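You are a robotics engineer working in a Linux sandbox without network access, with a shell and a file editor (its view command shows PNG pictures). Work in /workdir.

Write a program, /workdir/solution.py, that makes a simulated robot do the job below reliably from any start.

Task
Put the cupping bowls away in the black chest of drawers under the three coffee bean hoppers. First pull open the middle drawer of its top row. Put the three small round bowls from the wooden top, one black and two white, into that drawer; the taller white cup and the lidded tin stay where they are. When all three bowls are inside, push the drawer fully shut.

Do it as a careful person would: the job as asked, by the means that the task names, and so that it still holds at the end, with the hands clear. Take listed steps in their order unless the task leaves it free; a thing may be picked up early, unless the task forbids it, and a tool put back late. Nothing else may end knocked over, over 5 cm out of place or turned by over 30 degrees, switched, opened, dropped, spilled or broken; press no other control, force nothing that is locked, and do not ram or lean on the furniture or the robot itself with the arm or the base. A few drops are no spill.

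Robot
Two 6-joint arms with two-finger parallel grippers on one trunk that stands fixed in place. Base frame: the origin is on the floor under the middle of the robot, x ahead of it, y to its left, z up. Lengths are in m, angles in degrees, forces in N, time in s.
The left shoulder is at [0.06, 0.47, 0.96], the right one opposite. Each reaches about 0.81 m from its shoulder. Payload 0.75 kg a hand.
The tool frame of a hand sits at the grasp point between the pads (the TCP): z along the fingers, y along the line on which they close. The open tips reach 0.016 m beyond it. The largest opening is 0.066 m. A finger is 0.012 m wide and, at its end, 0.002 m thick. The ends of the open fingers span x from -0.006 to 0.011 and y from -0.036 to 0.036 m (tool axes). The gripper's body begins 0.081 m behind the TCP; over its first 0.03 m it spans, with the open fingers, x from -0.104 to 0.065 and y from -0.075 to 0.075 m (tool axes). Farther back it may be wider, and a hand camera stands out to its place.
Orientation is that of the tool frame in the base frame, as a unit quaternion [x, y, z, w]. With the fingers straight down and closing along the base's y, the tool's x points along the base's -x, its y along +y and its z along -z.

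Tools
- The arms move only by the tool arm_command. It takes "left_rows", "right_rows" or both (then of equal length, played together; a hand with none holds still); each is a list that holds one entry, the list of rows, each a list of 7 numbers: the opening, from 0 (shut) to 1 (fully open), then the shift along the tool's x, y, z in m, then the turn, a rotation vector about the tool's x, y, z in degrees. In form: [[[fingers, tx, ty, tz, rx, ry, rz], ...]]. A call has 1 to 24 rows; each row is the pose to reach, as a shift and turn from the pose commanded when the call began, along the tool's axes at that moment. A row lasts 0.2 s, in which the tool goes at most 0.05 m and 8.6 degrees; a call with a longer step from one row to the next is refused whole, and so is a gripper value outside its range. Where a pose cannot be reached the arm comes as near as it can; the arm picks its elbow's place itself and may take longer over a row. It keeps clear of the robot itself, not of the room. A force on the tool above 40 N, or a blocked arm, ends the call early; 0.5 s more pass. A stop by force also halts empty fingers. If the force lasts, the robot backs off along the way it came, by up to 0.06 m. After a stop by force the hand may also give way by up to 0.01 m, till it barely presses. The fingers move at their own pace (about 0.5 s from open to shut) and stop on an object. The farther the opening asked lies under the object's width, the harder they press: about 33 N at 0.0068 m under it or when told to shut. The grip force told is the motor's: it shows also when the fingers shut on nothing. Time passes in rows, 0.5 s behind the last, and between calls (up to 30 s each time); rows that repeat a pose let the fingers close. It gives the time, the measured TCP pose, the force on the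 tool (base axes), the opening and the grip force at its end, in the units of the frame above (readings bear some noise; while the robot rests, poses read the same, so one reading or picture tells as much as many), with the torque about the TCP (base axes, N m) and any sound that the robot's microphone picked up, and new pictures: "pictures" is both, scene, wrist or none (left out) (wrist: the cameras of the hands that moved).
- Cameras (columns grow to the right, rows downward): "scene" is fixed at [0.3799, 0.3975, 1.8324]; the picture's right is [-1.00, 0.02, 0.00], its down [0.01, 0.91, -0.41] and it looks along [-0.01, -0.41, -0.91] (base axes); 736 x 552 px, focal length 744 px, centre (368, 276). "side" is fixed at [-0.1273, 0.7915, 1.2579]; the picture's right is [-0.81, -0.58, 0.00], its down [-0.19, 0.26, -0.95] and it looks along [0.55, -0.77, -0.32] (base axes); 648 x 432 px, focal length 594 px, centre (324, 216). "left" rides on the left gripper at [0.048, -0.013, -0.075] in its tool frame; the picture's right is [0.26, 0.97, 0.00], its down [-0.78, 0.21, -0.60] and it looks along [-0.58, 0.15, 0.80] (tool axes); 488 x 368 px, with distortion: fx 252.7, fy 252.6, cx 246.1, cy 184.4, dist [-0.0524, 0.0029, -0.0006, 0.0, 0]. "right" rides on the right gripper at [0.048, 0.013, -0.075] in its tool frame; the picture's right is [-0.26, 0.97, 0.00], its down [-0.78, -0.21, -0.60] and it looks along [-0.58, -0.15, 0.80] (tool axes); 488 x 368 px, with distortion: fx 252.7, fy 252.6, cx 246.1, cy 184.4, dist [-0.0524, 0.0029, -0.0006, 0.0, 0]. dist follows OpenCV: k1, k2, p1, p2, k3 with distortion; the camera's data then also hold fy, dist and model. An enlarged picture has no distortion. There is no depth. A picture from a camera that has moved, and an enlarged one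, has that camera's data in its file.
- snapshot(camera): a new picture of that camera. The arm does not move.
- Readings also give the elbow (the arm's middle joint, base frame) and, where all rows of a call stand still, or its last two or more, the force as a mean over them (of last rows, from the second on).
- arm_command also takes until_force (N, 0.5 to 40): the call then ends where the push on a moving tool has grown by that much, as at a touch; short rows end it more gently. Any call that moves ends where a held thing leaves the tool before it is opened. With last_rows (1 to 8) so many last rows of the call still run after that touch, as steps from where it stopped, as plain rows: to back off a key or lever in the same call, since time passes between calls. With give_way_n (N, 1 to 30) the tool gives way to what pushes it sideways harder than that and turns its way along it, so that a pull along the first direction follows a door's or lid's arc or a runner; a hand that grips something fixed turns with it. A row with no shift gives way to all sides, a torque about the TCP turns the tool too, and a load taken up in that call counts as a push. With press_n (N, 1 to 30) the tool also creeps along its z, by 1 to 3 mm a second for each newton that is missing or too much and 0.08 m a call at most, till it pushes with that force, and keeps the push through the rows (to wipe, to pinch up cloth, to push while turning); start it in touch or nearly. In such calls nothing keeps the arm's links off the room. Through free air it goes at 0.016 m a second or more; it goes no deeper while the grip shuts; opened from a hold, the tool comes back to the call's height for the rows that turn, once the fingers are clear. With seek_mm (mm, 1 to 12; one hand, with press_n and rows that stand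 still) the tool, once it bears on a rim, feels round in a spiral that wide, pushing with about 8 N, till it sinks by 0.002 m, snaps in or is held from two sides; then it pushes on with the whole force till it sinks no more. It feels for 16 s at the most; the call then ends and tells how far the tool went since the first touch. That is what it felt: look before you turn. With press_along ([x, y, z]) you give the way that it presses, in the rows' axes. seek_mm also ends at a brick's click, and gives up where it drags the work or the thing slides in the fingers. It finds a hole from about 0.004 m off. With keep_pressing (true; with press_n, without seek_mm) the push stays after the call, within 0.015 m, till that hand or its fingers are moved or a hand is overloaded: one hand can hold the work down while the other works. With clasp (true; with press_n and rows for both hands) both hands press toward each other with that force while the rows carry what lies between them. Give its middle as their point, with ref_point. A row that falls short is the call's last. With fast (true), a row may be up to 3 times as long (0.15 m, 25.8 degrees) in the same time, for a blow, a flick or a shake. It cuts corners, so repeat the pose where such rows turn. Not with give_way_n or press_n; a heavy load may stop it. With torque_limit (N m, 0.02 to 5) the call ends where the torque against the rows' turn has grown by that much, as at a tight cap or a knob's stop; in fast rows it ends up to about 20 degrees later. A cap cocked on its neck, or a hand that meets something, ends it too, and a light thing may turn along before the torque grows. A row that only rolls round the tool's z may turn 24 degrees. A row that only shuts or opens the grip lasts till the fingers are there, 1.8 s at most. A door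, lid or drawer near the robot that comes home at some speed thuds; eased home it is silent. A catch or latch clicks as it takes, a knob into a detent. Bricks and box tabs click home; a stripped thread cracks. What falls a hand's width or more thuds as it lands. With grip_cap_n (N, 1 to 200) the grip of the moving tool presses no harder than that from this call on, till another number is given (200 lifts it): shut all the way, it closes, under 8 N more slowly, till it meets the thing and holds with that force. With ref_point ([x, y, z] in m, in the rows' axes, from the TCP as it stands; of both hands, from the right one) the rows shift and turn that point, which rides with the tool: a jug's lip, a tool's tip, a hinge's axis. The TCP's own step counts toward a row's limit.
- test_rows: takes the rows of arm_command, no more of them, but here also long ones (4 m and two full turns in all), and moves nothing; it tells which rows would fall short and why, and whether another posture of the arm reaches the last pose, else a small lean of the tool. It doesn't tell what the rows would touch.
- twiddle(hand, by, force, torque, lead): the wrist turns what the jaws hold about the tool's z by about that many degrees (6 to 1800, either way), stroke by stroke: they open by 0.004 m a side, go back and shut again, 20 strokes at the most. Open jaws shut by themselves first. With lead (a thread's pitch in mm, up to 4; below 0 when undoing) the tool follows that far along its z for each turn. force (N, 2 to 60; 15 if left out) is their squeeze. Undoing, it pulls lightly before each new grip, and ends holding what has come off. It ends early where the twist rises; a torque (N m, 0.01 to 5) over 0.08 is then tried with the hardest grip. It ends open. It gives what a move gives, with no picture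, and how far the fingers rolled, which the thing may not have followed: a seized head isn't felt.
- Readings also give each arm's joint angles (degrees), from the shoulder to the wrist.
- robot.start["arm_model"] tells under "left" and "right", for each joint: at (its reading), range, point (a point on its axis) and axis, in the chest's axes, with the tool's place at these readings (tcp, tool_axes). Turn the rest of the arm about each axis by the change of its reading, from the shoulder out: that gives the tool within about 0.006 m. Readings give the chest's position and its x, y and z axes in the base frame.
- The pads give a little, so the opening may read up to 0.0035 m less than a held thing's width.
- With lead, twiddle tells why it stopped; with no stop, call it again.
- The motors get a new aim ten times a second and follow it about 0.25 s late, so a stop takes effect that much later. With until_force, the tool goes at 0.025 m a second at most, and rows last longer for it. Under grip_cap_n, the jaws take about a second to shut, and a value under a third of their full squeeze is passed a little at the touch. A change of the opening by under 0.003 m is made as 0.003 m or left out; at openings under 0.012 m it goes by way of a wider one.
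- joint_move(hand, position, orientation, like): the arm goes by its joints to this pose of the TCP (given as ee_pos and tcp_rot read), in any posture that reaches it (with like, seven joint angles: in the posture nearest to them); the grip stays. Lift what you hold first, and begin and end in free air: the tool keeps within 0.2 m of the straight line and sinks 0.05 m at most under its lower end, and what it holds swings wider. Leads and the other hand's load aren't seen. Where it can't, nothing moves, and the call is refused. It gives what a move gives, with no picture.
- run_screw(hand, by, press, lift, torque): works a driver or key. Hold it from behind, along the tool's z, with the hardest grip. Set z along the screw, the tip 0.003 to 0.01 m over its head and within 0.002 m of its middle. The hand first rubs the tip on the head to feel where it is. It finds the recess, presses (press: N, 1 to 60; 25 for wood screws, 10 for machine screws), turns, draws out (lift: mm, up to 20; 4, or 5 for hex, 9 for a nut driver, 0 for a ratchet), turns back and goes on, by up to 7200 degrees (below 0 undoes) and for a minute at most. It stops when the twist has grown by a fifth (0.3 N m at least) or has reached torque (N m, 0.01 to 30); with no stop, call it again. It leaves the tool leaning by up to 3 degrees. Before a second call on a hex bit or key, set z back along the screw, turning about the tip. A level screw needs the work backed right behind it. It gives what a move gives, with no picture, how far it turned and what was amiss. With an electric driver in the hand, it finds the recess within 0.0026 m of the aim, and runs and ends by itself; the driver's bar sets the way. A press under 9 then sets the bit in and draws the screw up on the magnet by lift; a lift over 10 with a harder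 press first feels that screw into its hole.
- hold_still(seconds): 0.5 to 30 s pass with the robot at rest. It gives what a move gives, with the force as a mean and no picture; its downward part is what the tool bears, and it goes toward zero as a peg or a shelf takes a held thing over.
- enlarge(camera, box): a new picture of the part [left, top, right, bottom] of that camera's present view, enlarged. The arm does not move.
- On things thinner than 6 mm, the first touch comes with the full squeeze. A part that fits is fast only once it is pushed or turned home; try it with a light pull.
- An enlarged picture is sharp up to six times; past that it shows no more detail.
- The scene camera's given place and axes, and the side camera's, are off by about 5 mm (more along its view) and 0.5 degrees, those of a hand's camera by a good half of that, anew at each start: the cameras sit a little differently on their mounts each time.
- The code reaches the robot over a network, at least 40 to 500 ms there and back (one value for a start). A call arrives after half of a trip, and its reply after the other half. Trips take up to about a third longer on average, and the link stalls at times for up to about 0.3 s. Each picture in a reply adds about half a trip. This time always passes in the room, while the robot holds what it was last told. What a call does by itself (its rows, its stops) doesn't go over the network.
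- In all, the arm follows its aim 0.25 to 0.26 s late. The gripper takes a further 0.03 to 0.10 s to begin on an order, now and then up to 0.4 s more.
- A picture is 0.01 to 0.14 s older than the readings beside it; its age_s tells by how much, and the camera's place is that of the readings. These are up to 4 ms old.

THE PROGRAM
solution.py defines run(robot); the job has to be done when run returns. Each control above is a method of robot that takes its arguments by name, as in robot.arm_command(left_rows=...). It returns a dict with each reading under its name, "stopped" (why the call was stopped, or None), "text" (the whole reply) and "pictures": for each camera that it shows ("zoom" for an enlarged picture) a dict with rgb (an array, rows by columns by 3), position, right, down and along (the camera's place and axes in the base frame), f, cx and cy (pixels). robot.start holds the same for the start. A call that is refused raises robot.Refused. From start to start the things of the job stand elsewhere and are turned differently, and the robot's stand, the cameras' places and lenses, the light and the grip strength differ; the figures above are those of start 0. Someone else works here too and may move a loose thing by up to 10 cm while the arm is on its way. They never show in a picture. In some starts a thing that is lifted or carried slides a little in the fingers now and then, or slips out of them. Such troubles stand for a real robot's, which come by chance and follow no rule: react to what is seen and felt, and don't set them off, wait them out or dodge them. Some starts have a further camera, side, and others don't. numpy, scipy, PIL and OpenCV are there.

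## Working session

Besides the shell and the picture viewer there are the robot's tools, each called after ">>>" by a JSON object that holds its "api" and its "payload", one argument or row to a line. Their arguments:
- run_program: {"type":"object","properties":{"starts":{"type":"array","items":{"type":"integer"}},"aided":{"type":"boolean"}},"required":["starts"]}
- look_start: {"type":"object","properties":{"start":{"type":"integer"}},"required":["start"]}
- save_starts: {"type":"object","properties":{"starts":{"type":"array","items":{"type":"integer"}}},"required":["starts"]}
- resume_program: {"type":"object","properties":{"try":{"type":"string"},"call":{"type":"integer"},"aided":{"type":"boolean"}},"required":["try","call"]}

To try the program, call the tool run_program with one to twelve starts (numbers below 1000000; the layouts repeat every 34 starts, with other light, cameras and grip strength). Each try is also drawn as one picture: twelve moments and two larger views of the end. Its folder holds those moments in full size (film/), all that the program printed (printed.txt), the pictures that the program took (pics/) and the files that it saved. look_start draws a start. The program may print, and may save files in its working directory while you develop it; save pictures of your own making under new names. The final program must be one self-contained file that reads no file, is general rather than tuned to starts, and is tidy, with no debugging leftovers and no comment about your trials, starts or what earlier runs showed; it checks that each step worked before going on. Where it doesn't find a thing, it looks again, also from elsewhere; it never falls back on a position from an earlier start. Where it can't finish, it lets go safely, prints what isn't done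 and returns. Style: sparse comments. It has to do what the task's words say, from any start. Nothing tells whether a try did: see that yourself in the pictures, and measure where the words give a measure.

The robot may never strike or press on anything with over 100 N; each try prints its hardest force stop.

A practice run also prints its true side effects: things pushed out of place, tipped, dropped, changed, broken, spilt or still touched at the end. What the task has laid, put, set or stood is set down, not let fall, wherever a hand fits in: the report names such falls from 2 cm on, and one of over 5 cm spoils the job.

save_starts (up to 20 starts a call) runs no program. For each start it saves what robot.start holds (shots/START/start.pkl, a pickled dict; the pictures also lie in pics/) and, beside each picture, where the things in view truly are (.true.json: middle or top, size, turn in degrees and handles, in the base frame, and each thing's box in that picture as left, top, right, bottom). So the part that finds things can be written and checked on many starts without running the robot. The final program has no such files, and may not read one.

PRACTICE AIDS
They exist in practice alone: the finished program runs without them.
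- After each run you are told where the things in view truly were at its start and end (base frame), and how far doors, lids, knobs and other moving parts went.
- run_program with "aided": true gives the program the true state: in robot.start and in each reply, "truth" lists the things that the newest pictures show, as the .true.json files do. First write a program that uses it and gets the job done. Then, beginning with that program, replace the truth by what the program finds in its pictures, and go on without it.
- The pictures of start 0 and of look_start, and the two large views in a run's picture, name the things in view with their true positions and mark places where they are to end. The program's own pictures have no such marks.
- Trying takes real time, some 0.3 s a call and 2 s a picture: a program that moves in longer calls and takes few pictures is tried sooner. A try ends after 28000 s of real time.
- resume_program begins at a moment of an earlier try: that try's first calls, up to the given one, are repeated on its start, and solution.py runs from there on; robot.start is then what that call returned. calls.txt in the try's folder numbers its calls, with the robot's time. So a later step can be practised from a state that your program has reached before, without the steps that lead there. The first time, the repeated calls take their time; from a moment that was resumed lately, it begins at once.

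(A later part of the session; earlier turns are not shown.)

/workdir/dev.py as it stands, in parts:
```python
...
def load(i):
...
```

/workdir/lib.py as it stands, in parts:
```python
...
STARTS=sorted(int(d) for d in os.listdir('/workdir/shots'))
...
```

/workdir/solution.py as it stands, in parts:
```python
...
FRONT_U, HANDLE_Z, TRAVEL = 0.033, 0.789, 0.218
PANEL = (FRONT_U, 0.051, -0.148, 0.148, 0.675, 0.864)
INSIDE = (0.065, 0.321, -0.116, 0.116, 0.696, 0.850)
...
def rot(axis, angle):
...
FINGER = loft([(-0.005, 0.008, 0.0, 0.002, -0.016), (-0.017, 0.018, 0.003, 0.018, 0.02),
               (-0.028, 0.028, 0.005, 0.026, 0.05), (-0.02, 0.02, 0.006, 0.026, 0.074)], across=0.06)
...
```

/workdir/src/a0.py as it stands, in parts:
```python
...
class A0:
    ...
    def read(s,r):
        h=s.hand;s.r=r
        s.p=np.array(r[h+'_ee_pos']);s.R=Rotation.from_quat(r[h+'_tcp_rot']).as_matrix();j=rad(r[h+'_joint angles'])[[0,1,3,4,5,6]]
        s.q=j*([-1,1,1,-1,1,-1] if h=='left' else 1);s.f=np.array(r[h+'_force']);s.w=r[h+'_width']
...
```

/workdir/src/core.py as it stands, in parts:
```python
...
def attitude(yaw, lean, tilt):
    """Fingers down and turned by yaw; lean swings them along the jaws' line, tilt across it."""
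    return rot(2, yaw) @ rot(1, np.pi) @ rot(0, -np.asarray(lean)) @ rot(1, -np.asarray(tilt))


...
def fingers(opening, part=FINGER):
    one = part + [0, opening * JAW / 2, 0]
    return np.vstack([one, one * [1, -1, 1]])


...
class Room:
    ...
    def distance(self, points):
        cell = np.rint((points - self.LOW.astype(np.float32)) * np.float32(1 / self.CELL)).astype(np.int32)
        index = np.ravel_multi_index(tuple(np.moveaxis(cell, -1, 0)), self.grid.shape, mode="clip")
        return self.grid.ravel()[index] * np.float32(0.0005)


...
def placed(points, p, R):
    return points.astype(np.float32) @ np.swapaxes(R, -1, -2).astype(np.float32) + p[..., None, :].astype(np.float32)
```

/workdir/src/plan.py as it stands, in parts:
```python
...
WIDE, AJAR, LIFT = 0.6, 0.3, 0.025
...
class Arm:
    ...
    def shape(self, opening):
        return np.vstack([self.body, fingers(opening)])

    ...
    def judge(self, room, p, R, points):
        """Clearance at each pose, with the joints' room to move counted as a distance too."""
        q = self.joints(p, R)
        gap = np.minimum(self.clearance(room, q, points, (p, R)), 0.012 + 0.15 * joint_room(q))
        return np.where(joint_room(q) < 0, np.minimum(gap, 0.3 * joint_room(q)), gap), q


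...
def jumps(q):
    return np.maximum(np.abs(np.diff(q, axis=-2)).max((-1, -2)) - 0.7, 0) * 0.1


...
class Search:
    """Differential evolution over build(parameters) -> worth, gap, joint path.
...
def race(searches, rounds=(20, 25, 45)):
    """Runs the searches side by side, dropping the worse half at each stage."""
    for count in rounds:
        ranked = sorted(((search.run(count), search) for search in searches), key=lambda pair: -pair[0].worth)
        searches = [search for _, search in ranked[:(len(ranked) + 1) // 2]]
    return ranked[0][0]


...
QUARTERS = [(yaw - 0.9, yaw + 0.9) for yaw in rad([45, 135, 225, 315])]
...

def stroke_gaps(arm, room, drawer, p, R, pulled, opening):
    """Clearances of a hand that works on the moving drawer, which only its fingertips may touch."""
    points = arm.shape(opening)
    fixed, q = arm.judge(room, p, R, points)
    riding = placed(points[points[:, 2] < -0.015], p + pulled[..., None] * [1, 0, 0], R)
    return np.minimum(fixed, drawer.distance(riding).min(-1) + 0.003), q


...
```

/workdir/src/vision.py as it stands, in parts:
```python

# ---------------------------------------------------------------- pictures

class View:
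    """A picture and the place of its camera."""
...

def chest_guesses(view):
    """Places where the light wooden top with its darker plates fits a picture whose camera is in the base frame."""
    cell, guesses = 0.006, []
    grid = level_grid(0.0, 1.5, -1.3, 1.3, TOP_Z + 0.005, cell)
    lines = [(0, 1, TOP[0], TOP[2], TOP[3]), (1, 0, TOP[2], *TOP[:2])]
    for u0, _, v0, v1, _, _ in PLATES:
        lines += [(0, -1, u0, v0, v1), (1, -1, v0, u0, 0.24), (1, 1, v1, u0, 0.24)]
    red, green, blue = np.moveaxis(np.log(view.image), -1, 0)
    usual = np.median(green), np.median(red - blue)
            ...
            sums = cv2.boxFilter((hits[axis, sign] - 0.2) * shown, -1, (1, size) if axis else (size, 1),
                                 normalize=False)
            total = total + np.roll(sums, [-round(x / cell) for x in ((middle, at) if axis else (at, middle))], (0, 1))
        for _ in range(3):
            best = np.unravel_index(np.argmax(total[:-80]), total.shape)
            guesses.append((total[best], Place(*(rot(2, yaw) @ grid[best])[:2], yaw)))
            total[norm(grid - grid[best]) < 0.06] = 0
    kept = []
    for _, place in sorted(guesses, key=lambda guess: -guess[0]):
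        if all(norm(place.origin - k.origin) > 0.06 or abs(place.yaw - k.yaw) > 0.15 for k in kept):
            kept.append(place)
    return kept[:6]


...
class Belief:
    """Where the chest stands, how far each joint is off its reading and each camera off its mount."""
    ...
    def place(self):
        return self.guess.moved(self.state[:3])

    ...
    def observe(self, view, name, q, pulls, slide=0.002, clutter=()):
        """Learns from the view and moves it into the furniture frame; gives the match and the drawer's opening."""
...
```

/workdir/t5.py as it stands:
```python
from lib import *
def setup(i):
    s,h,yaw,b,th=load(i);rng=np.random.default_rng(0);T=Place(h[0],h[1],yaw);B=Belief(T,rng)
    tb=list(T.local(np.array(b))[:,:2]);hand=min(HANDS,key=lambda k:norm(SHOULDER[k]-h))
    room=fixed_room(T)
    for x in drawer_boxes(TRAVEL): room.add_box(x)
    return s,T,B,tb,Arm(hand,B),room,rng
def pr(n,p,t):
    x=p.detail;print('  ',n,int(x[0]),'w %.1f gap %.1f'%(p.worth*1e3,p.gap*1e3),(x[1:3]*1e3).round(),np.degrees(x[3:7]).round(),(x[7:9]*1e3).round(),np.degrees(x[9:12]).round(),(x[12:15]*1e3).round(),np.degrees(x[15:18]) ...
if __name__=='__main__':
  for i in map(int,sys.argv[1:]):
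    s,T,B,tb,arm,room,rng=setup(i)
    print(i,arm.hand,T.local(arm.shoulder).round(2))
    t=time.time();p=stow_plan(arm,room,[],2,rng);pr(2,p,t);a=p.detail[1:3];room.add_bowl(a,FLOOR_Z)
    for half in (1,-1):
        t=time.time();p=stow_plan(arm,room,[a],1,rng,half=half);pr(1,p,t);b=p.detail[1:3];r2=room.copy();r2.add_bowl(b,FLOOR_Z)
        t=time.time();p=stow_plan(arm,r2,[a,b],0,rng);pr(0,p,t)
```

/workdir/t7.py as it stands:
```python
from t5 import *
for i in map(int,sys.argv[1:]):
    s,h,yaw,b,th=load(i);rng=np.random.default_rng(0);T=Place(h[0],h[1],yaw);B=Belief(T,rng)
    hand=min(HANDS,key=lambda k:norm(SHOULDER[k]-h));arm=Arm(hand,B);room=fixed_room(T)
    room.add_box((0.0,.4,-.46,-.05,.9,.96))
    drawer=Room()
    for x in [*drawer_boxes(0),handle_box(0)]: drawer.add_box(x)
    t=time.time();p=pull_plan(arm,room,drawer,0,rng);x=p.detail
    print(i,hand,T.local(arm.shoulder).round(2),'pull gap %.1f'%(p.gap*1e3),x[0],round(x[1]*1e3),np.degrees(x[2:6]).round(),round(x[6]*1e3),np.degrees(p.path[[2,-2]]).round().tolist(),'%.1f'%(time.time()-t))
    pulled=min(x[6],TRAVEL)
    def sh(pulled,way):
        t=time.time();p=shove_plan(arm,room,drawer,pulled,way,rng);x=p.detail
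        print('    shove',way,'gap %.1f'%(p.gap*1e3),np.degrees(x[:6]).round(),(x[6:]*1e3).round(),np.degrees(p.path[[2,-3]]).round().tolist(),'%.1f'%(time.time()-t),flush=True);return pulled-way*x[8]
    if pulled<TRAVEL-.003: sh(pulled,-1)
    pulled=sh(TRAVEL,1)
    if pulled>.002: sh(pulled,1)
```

```bash
cd /workdir && python3 - <<'EOF'
p=open('src/plan.py').read()
i=p.index('def stroke_gaps');j=p.index('SPOTS = ')
p=p[:i]+'''def stroke_worth(arm, room, drawer, p, R, pulled, opening, gain):
    """Rates a hand that works on the moving drawer, which only the ends of its fingers may touch."""
    points = arm.shape(opening)
    gaps, q = arm.judge(room, p, R, points)
    riding = placed(points[points[:, 2] < -0.025], p + pulled[..., None] * [1, 0, 0], R)
    gaps = np.minimum(gaps, drawer.distance(riding).min(-1) + 0.003)
    worth = gain + 0.5 * np.minimum(gaps, 0.022).mean(1) + 2 * np.minimum(gaps.min(1) - 0.007, 0)
    return worth + 0.2 * np.minimum(gaps.min(1), 0.02) - jumps(q), gaps.min(1), q


def pull_plan(arm, room, drawer, pulled, rng):
    """Way in, grip on the handle's bar, pull as far as the arm has room, and way out."""
    along = np.r_[0, 0, np.linspace(0, 1, 9), 1]
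    back = np.r_[0.09, 0.04, np.zeros(9), 0.032]

    def build(x):
        side, v, dip, swing, more_dip, more_swing, reach = np.split(x, 7, axis=1)
        R = rot(1, -dip - more_dip * along) @ attitude(side * np.pi / 2, 0, side * (swing + more_swing * along))
        out = pulled + reach * along
        p = np.stack(np.broadcast_arrays(-out, v, HANDLE_Z), -1) - back[:, None] * R[..., 2]
        strain = 0.03 * (dip - 1.05) ** 2 + 0.008 * swing ** 2 + 0.008 * more_dip ** 2 + 0.04 * more_swing ** 2 + v ** 2
        return stroke_worth(arm, room, drawer, p, R, np.minimum(out, TRAVEL), WIDE, (0.4 * reach - strain)[:, 0])

    bounds = [(-0.025, 0.025), (0.85, 1.3), (-0.6, 0.6), (-0.6, 0.2), (-0.3, 0.3), (0.0, TRAVEL + 0.012 - pulled)]
    return race([Search(build, [(side, side), *bounds], rng) for side in (1, -1)], (25, 25))


def shove_plan(arm, room, drawer, pulled, way, rng):
    """A stroke with the shut fingers: inward on the front (way 1), or outward on the wall behind it (way -1)."""
    along = np.r_[0, 0, np.linspace(0, 1, 9), 1, 1]
    off, back = np.r_[0.014, 0.014, np.zeros(9), 0.02, 0.03], np.r_[0.055, np.zeros(11), 0.055] + 0.016
    face, edge, left = (PANEL[0], PANEL[5], pulled) if way > 0 else (INSIDE[0], INSIDE[5], TRAVEL - pulled)
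    ends = fingers(0, FINGER[FINGER[:, 2] > -0.03]) - [0, 0, 0.016]

    def build(x):
        first, change, (v, z, reach) = x[:, None, :3], x[:, None, 3:6], np.split(x[:, 6:], 3, axis=1)
        roll, dip, swing = np.moveaxis(first + change * along[:, None], -1, 0)
        R = rot(1, -way * dip) @ rot(0, swing) @ attitude(roll, 0, 0)
        ahead, _, above = np.moveaxis(ends @ np.swapaxes(R, -1, -2), -1, 0)
        touch = (way * ahead - np.maximum(z[..., None] + above - edge, 0)).max(-1)
        out = pulled - way * reach * along
        p = np.stack(np.broadcast_arrays(face - out - way * (off + touch), v, z), -1) - back[:, None] * R[..., 2]
        strain = 0.002 * (change[:, 0] ** 2).sum(1) + 0.004 * (swing ** 2).mean(1) + 0.3 * v[:, 0] ** 2
        return stroke_worth(arm, room, drawer, p, R, out, 0.0,
                            0.07 * reach[:, 0] - strain - 0.01 * np.maximum(0.5 - dip, 0).mean(1))

    bounds = [(0.0, 1.4), (-0.8, 0.8), (-0.9, 0.9), (-0.7, 0.9), (-0.6, 0.6), (-0.08, 0.08),
              (0.826, 0.84) if way > 0 else (0.815, 0.828), (min(0.05, left), left)]
    return race([Search(build, [rolls, *bounds], rng) for rolls in QUARTERS], (20, 25, 25))


'''+p[j:]
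open('src/plan.py','w').write(p)
EOF
(python3 t7.py 0 1 2 3 4 5 > a.txt &  python3 t7.py 9 12 13 26 27 29 > b.txt; wait); cat a.txt b.txt | sed 's/\.0,/,/g;s/\.0\]/]/g'
```

```text
0 left [-0.38  0.24  0.96] pull gap 7.0 -1.0 1 [ 52.   0. -33.  -0.] 146 [[-47, 30, 127, 113, 40, -63], [-55, 14, 135, 39, 25, 0]] 1.2
    shove -1 gap 19.5 [357.   9.  -4.   2.   3.   4.] [  3. 828.  72.] [[-33, 21, 106, -9, 59, -25], [-40, 15, 116, -9, 59, -34]] 3.6
    shove 1 gap 20.0 [271.  29.  -1.  -1.  24.  -1.] [  2. 837. 185.] [[-70, -0, 142, 48, 38, -20], [-49, 19, 131, 107, 38, -55]] 3.8
    shove 1 gap 17.5 [267.  72.   1.   4.   4.  -8.] [  2. 826.  33.] [[-54, 32, 132, 119, 63, -72], [-46, 35, 132, 138, 65, -84]] 4.0
1 left [-0.21  0.3   0.96] pull gap 21.5 1.0 -22 [ 59.  22. -16.   6.] 230 [[-38, 43, 106, 60, 74, 133], [-64, 42, 97, 26, 86, 138]] 1.3
    shove 1 gap 20.5 [359.  52.   3.   2.  27.  -2.] [ -9. 827. 218.] [[-69, 26, 119, 46, 73, -144], [-39, 39, 125, 91, 78, -164]] 4.0
2 right [-0.26 -0.42  0.96] pull gap 29.5 1.0 0 [60. -0. -0. -0.] 230 [[33, 45, 98, -80, 60, 48], [64, 47, 94, -57, 78, 53]] 1.4
    shove 1 gap 22.5 [-0. 76. -1.  0.  5.  0.] [  0. 826. 218.] [[62, 48, 94, -67, 90, 144], [34, 50, 96, -93, 77, 146]] 3.5
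3 left [-0.42  0.28  0.96] pull gap 9.0 -1.0 -3 [ 54.   0. -34.  -0.] 194 [[-47, 38, 110, 103, 38, -50], [-60, 20, 125, 35, 30, 1]] 1.6
    shove -1 gap 21.5 [206.  27. -12.  -0.   4.   2.] [  9. 828.  24.] [[-30, 32, 92, -25, 75, 132], [-31, 32, 94, -26, 78, 131]] 4.0
    shove 1 gap 20.5 [ 4. 36. -2. -3. 39.  2.] [ -0. 828. 214.] [[-69, 12, 132, 62, 38, -124], [-50, 41, 112, 121, 60, -158]] 3.6
    shove 1 gap 20.0 [267.  80.  13.  -1.  -2.  -1.] [ -1. 826.   4.] [[-54, 47, 102, 105, 70, -54], [-53, 46, 102, 105, 67, -52]] 3.6
4 left [-0.38  0.34  0.96] pull gap 7.0 -1.0 0 [ 52.  -1. -33.   1.] 146 [[-57, 38, 109, 92, 41, -46], [-64, 25, 115, 30, 36, 2]] 1.3
    shove -1 gap 19.5 [-3.  9. -4.  3.  3.  3.] [  7. 828.  72.] [[-43, 30, 90, -10, 65, -36], [-50, 24, 100, -11, 63, -45]] 2.9
    shove 1 gap 20.0 [360.  28.  -1.   1.  27.   2.] [ -3. 837. 187.] [[-76, 14, 120, 40, 45, -104], [-60, 30, 110, 84, 47, -128]] 3.2
    shove 1 gap 16.5 [91. 73. -1. -0.  1.  1.] [  0. 826.  31.] [[-63, 39, 114, 107, 63, 116], [-59, 41, 109, 110, 61, 118]] 3.1
5 right [-0.06 -0.62  0.96] pull gap 19.0 1.0 -25 [ 60.  24. -18.   7.] 230 [[56, 59, 68, -76, 62, 43], [75, 64, 49, -56, 66, 42]] 1.2
    shove 1 gap 20.5 [77. 52. 25.  7. 26. -7.] [-36. 826. 218.] [[75, 61, 50, -58, 78, 48], [57, 63, 64, -84, 79, 45]] 3.7
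9 right [-0.11 -0.57  0.96] pull gap 22.0 1.0 -10 [ 58.  14. -11.   3.] 230 [[51, 56, 72, -70, 64, 40], [72, 63, 51, -51, 78, 37]] 1.2
    shove 1 gap 20.5 [-4. 63. 17.  0. 17. -8.] [-13. 826. 218.] [[73, 61, 55, -63, 86, 130], [52, 62, 65, -83, 82, 132]] 3.8
12 right [-0.21 -0.28  0.96] pull gap 19.0 -1.0 25 [ 63. -29. -17.  -9.] 230 [[37, 45, 106, -58, 80, -131], [62, 45, 96, -21, 93, -137]] 1.3
    shove 1 gap 20.5 [ -4.  52. -12.   7.  28.   4.] [ 13. 826. 218.] [[68, 27, 118, -39, 79, 147], [39, 40, 124, -85, 82, 161]] 3.7
13 right [-0.26 -0.52  0.96] pull gap 26.9 -1.0 0 [60.  0. -0. -0.] 230 [[36, 59, 67, -69, 66, -151], [60, 61, 62, -57, 86, -144]] 1.3
    shove 1 gap 22.3 [90. 78.  3.  1.  3. -1.] [ -2. 826. 218.] [[60, 61, 67, -74, 92, 40], [36, 62, 68, -90, 77, 39]] 2.8
26 right [-0.31 -0.28  0.96] pull gap 21.0 1.0 12 [58. -8. -5. -1.] 230 [[21, 36, 121, -90, 55, 57], [59, 32, 125, -53, 66, 60]] 1.3
    shove 1 gap 23.0 [92. 69. -9. -2. 13.  8.] [  8. 826. 218.] [[58, 32, 125, -61, 79, 63], [21, 41, 124, -110, 76, 76]] 4.1
27 left [-0.42  0.18  0.96] pull gap 9.0 -1.0 -2 [ 52.   0. -33.  -0.] 194 [[-35, 31, 125, 127, 35, -66], [-48, 10, 142, 45, 20, -0]] 1.5
    shove -1 gap 21.5 [205.  27. -13.   1.   3.   3.] [ 10. 828.  24.] [[-18, 26, 103, -21, 75, 143], [-20, 25, 105, -20, 76, 141]] 3.6
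    shove 1 gap 20.5 [-2. 35. -1. -2. 39.  7.] [ -2. 827. 209.] [[-59, 0, 149, 72, 31, -120], [-41, 35, 126, 127, 62, -158]] 3.4
    shove 1 gap 20.5 [86. 78.  8.  1. -1.  4.] [  2. 826.   9.] [[-42, 39, 124, 126, 68, 110], [-43, 40, 120, 119, 67, 114]] 3.0
29 left [-0.48  0.13  0.96] pull gap 13.0 -1.0 -1 [ 54.   3. -32.   0.] 230 [[-25, 34, 121, 135, 33, -66], [-41, 8, 148, 63, 19, -11]] 1.1
    shove 1 gap 20.0 [353.  52.   8.  -1.  28.  -1.] [ -1. 827. 218.] [[-54, 10, 152, 102, 47, -145], [-29, 41, 120, 141, 65, -159]] 3.5
```

```bash
cd /workdir && cat > t8.py <<'EOF'
from lib import *
src=open('src/vision.py').read()
i=src.index('def chest_guesses');j=src.index('Round = ')
exec(src[i:j].replace('for _, place in sorted','for sc, place in sorted').replace('kept.append(place)','kept.append(place);place.sc=sc'))
for i in STARTS[int(sys.argv[1])::2]:
    s,h,yaw,b,th=load(i);t=time.time();rng=np.random.default_rng(0)
    G=chest_guesses(View(s['pictures']['scene']))[:3];out=[];t1=time.time()-t
    for g in G:
        B=Belief(g,rng);v=View(s['pictures']['scene']);m,_=B.observe(v,'scene',None,[0]);out.append((round(g.sc),round(m.score),round(float(m.share),2)))
    print(i,out,round(t1,1),round(time.time()-t,1),flush=True)
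EOF
(python3 t8.py 0 > a.txt &  python3 t8.py 1 > b.txt; wait); cat a.txt b.txt | sort -n
```

```text
0 [(102, 71, 0.45), (53, 12, 0.34), (51, 42, 0.35)] 2.3 2.9
1 [(124, 68, 0.46), (60, 24, 0.33), (47, 57, 0.46)] 2.3 2.9
2 [(127, 59, 0.48), (88, -12, 0.12), (87, -8, 0.12)] 2.2 2.4
3 [(212, 88, 0.49), (138, 26, 0.32), (135, 41, 0.36)] 2.2 2.9
4 [(226, 78, 0.5), (175, 37, 0.37), (111, 65, 0.49)] 2.2 2.7
5 [(228, 89, 0.55), (150, 36, 0.39), (142, 44, 0.4)] 2.2 2.7
6 [(224, 68, 0.5), (158, 32, 0.36), (130, 14, 0.3)] 2.1 2.5
7 [(145, 112, 0.55), (91, 71, 0.48), (77, 51, 0.41)] 2.3 2.9
8 [(182, 54, 0.46), (117, 19, 0.32), (90, 7, 0.29)] 2.1 2.4
9 [(239, 65, 0.5), (160, 33, 0.38), (145, 21, 0.34)] 2.3 2.7
10 [(202, 91, 0.53), (175, 47, 0.38), (120, 36, 0.36)] 2.1 2.6
11 [(152, 65, 0.5), (108, 53, 0.43), (78, 20, 0.34)] 2.3 2.7
12 [(148, 66, 0.49), (101, 22, 0.33), (100, 55, 0.49)] 2.2 2.7
13 [(172, 90, 0.5), (115, 22, 0.32), (94, 34, 0.36)] 2.3 3.1
14 [(221, 70, 0.51), (143, 34, 0.37), (138, 21, 0.33)] 2.1 2.5
15 [(144, 54, 0.44), (121, 22, 0.33), (109, 34, 0.37)] 2.7 3.3
16 [(179, 75, 0.49), (105, 23, 0.34), (102, 36, 0.38)] 2.0 2.5
17 [(203, 82, 0.53), (178, 36, 0.38), (123, 72, 0.53)] 2.2 2.7
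18 [(141, 97, 0.52), (74, 58, 0.41), (73, 37, 0.44)] 2.6 3.3
19 [(255, 84, 0.53), (186, 34, 0.37), (161, 36, 0.37)] 1.9 2.4
20 [(226, 64, 0.42), (150, 44, 0.36), (132, 22, 0.31)] 2.3 3.1
21 [(227, 86, 0.52), (180, 44, 0.38), (136, 33, 0.36)] 2.1 2.7
22 [(182, 65, 0.51), (109, 50, 0.52), (91, 29, 0.37)] 2.2 2.6
23 [(207, 70, 0.52), (134, 33, 0.37), (102, 20, 0.34)] 2.0 2.4
24 [(86, 85, 0.48), (61, 20, 0.32), (46, 35, 0.39)] 1.9 2.4
25 [(152, 71, 0.5), (94, 55, 0.46), (77, 28, 0.36)] 2.0 2.4
26 [(138, 78, 0.51), (87, 29, 0.35), (85, 31, 0.36)] 2.2 2.6
27 [(198, 86, 0.51), (123, 40, 0.38), (95, 19, 0.31)] 2.4 3.1
28 [(211, 89, 0.53), (156, 56, 0.41), (131, 29, 0.35)] 2.4 3.1
29 [(223, 78, 0.5), (152, 30, 0.34), (124, 12, 0.29)] 2.3 2.8
30 [(238, 76, 0.5), (185, 41, 0.38), (150, 22, 0.33)] 2.4 2.8
31 [(214, 73, 0.48), (196, 53, 0.4), (143, 66, 0.48)] 2.0 2.5
32 [(135, 82, 0.57), (107, 66, 0.51), (92, -12, 0.2)] 2.1 2.4
33 [(119, 127, 0.59), (56, 106, 0.59), (55, 5, 0.27)] 1.8 2.4
34 [(247, 76, 0.49), (155, 31, 0.35), (143, 18, 0.31)] 1.9 2.3
35 [(124, 60, 0.46), (70, 54, 0.46), (70, 33, 0.37)] 1.9 2.2
36 [(196, 79, 0.52), (119, 28, 0.35), (98, 17, 0.31)] 1.8 2.2
37 [(211, 64, 0.48), (140, 18, 0.32), (118, 10, 0.3)] 1.8 2.2
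38 [(224, 72, 0.47), (172, 47, 0.39), (104, 12, 0.29)] 1.9 2.3
39 [(156, 98, 0.53), (95, 49, 0.38), (93, 46, 0.38)] 1.9 2.4
40 [(211, 97, 0.5), (129, 65, 0.42), (100, 31, 0.33)] 1.8 2.4
41 [(215, 55, 0.48), (147, 24, 0.35), (124, -10, 0.23)] 2.1 2.4
42 [(124, 63, 0.42), (71, 3, 0.27), (67, -17, 0.22)] 1.7 2.2
43 [(97, 104, 0.6), (90, 93, 0.55), (57, 63, 0.56)] 2.0 2.3
44 [(172, 116, 0.54), (142, 39, 0.36), (103, 78, 0.48)] 2.0 2.6
45 [(108, 89, 0.52), (64, 50, 0.48), (64, 54, 0.4)] 2.3 2.8
46 [(185, 80, 0.48), (104, 65, 0.48), (100, 19, 0.32)] 2.1 2.6
47 [(200, 78, 0.49), (139, 38, 0.38), (134, 63, 0.44)] 2.4 2.9
48 [(216, 80, 0.48), (147, 35, 0.35), (139, 24, 0.33)] 2.1 2.6
49 [(215, 74, 0.48), (163, 21, 0.33), (158, 24, 0.33)] 2.3 2.9
50 [(125, 66, 0.51), (119, -18, 0.12), (103, -18, 0.15)] 2.0 2.3
51 [(215, 77, 0.51), (162, 31, 0.35), (134, 17, 0.31)] 2.3 2.7
52 [(170, 131, 0.6), (94, 79, 0.5), (82, 76, 0.48)] 1.9 2.5
53 [(220, 87, 0.52), (163, 47, 0.4), (135, 27, 0.33)] 2.0 2.5
54 [(206, 80, 0.51), (179, 36, 0.38), (118, 73, 0.51)] 2.1 2.6
55 [(177, 83, 0.47), (142, 47, 0.36), (112, 3, 0.26)] 2.1 2.8
56 [(151, 47, 0.44), (74, 9, 0.28), (70, 2, 0.29)] 2.1 2.5
57 [(110, 62, 0.49), (97, 39, 0.38), (82, 21, 0.34)] 2.1 2.5
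58 [(197, 82, 0.52), (124, 61, 0.44), (86, 39, 0.38)] 2.1 2.5
59 [(157, 67, 0.5), (117, 56, 0.45), (83, 23, 0.34)] 1.9 2.2
60 [(138, 61, 0.47), (105, 18, 0.32), (101, 5, 0.29)] 1.9 2.3
61 [(218, 73, 0.51), (180, 45, 0.41), (108, 39, 0.4)] 1.8 2.2
62 [(139, 70, 0.51), (102, -24, 0.09), (101, 32, 0.38)] 1.8 2.1
63 [(274, 110, 0.55), (180, 46, 0.38), (159, 42, 0.35)] 1.8 2.3
64 [(236, 79, 0.52), (183, 43, 0.4), (129, 27, 0.34)] 1.8 2.2
65 [(139, 121, 0.54), (108, 51, 0.38), (93, 49, 0.46)] 1.8 2.3
66 [(147, 119, 0.53), (77, 53, 0.41), (68, 63, 0.47)] 1.8 2.3
67 [(134, 151, 0.6), (75, 83, 0.44), (69, 60, 0.45)] 2.0 2.7
68 [(196, 88, 0.49), (133, 30, 0.34), (123, 49, 0.38)] 1.8 2.4
69 [(270, 94, 0.53), (169, 60, 0.43), (157, 32, 0.36)] 1.9 2.4
71 [(153, 94, 0.58), (98, 47, 0.41), (85, 76, 0.58)] 1.9 2.4
72 [(144, 141, 0.64), (83, 94, 0.52), (66, 70, 0.56)] 1.9 2.3
74 [(176, 88, 0.5), (104, 36, 0.35), (103, 57, 0.5)] 1.9 2.4
75 [(169, 49, 0.43), (77, -18, 0.19), (77, 18, 0.32)] 2.0 2.4
```

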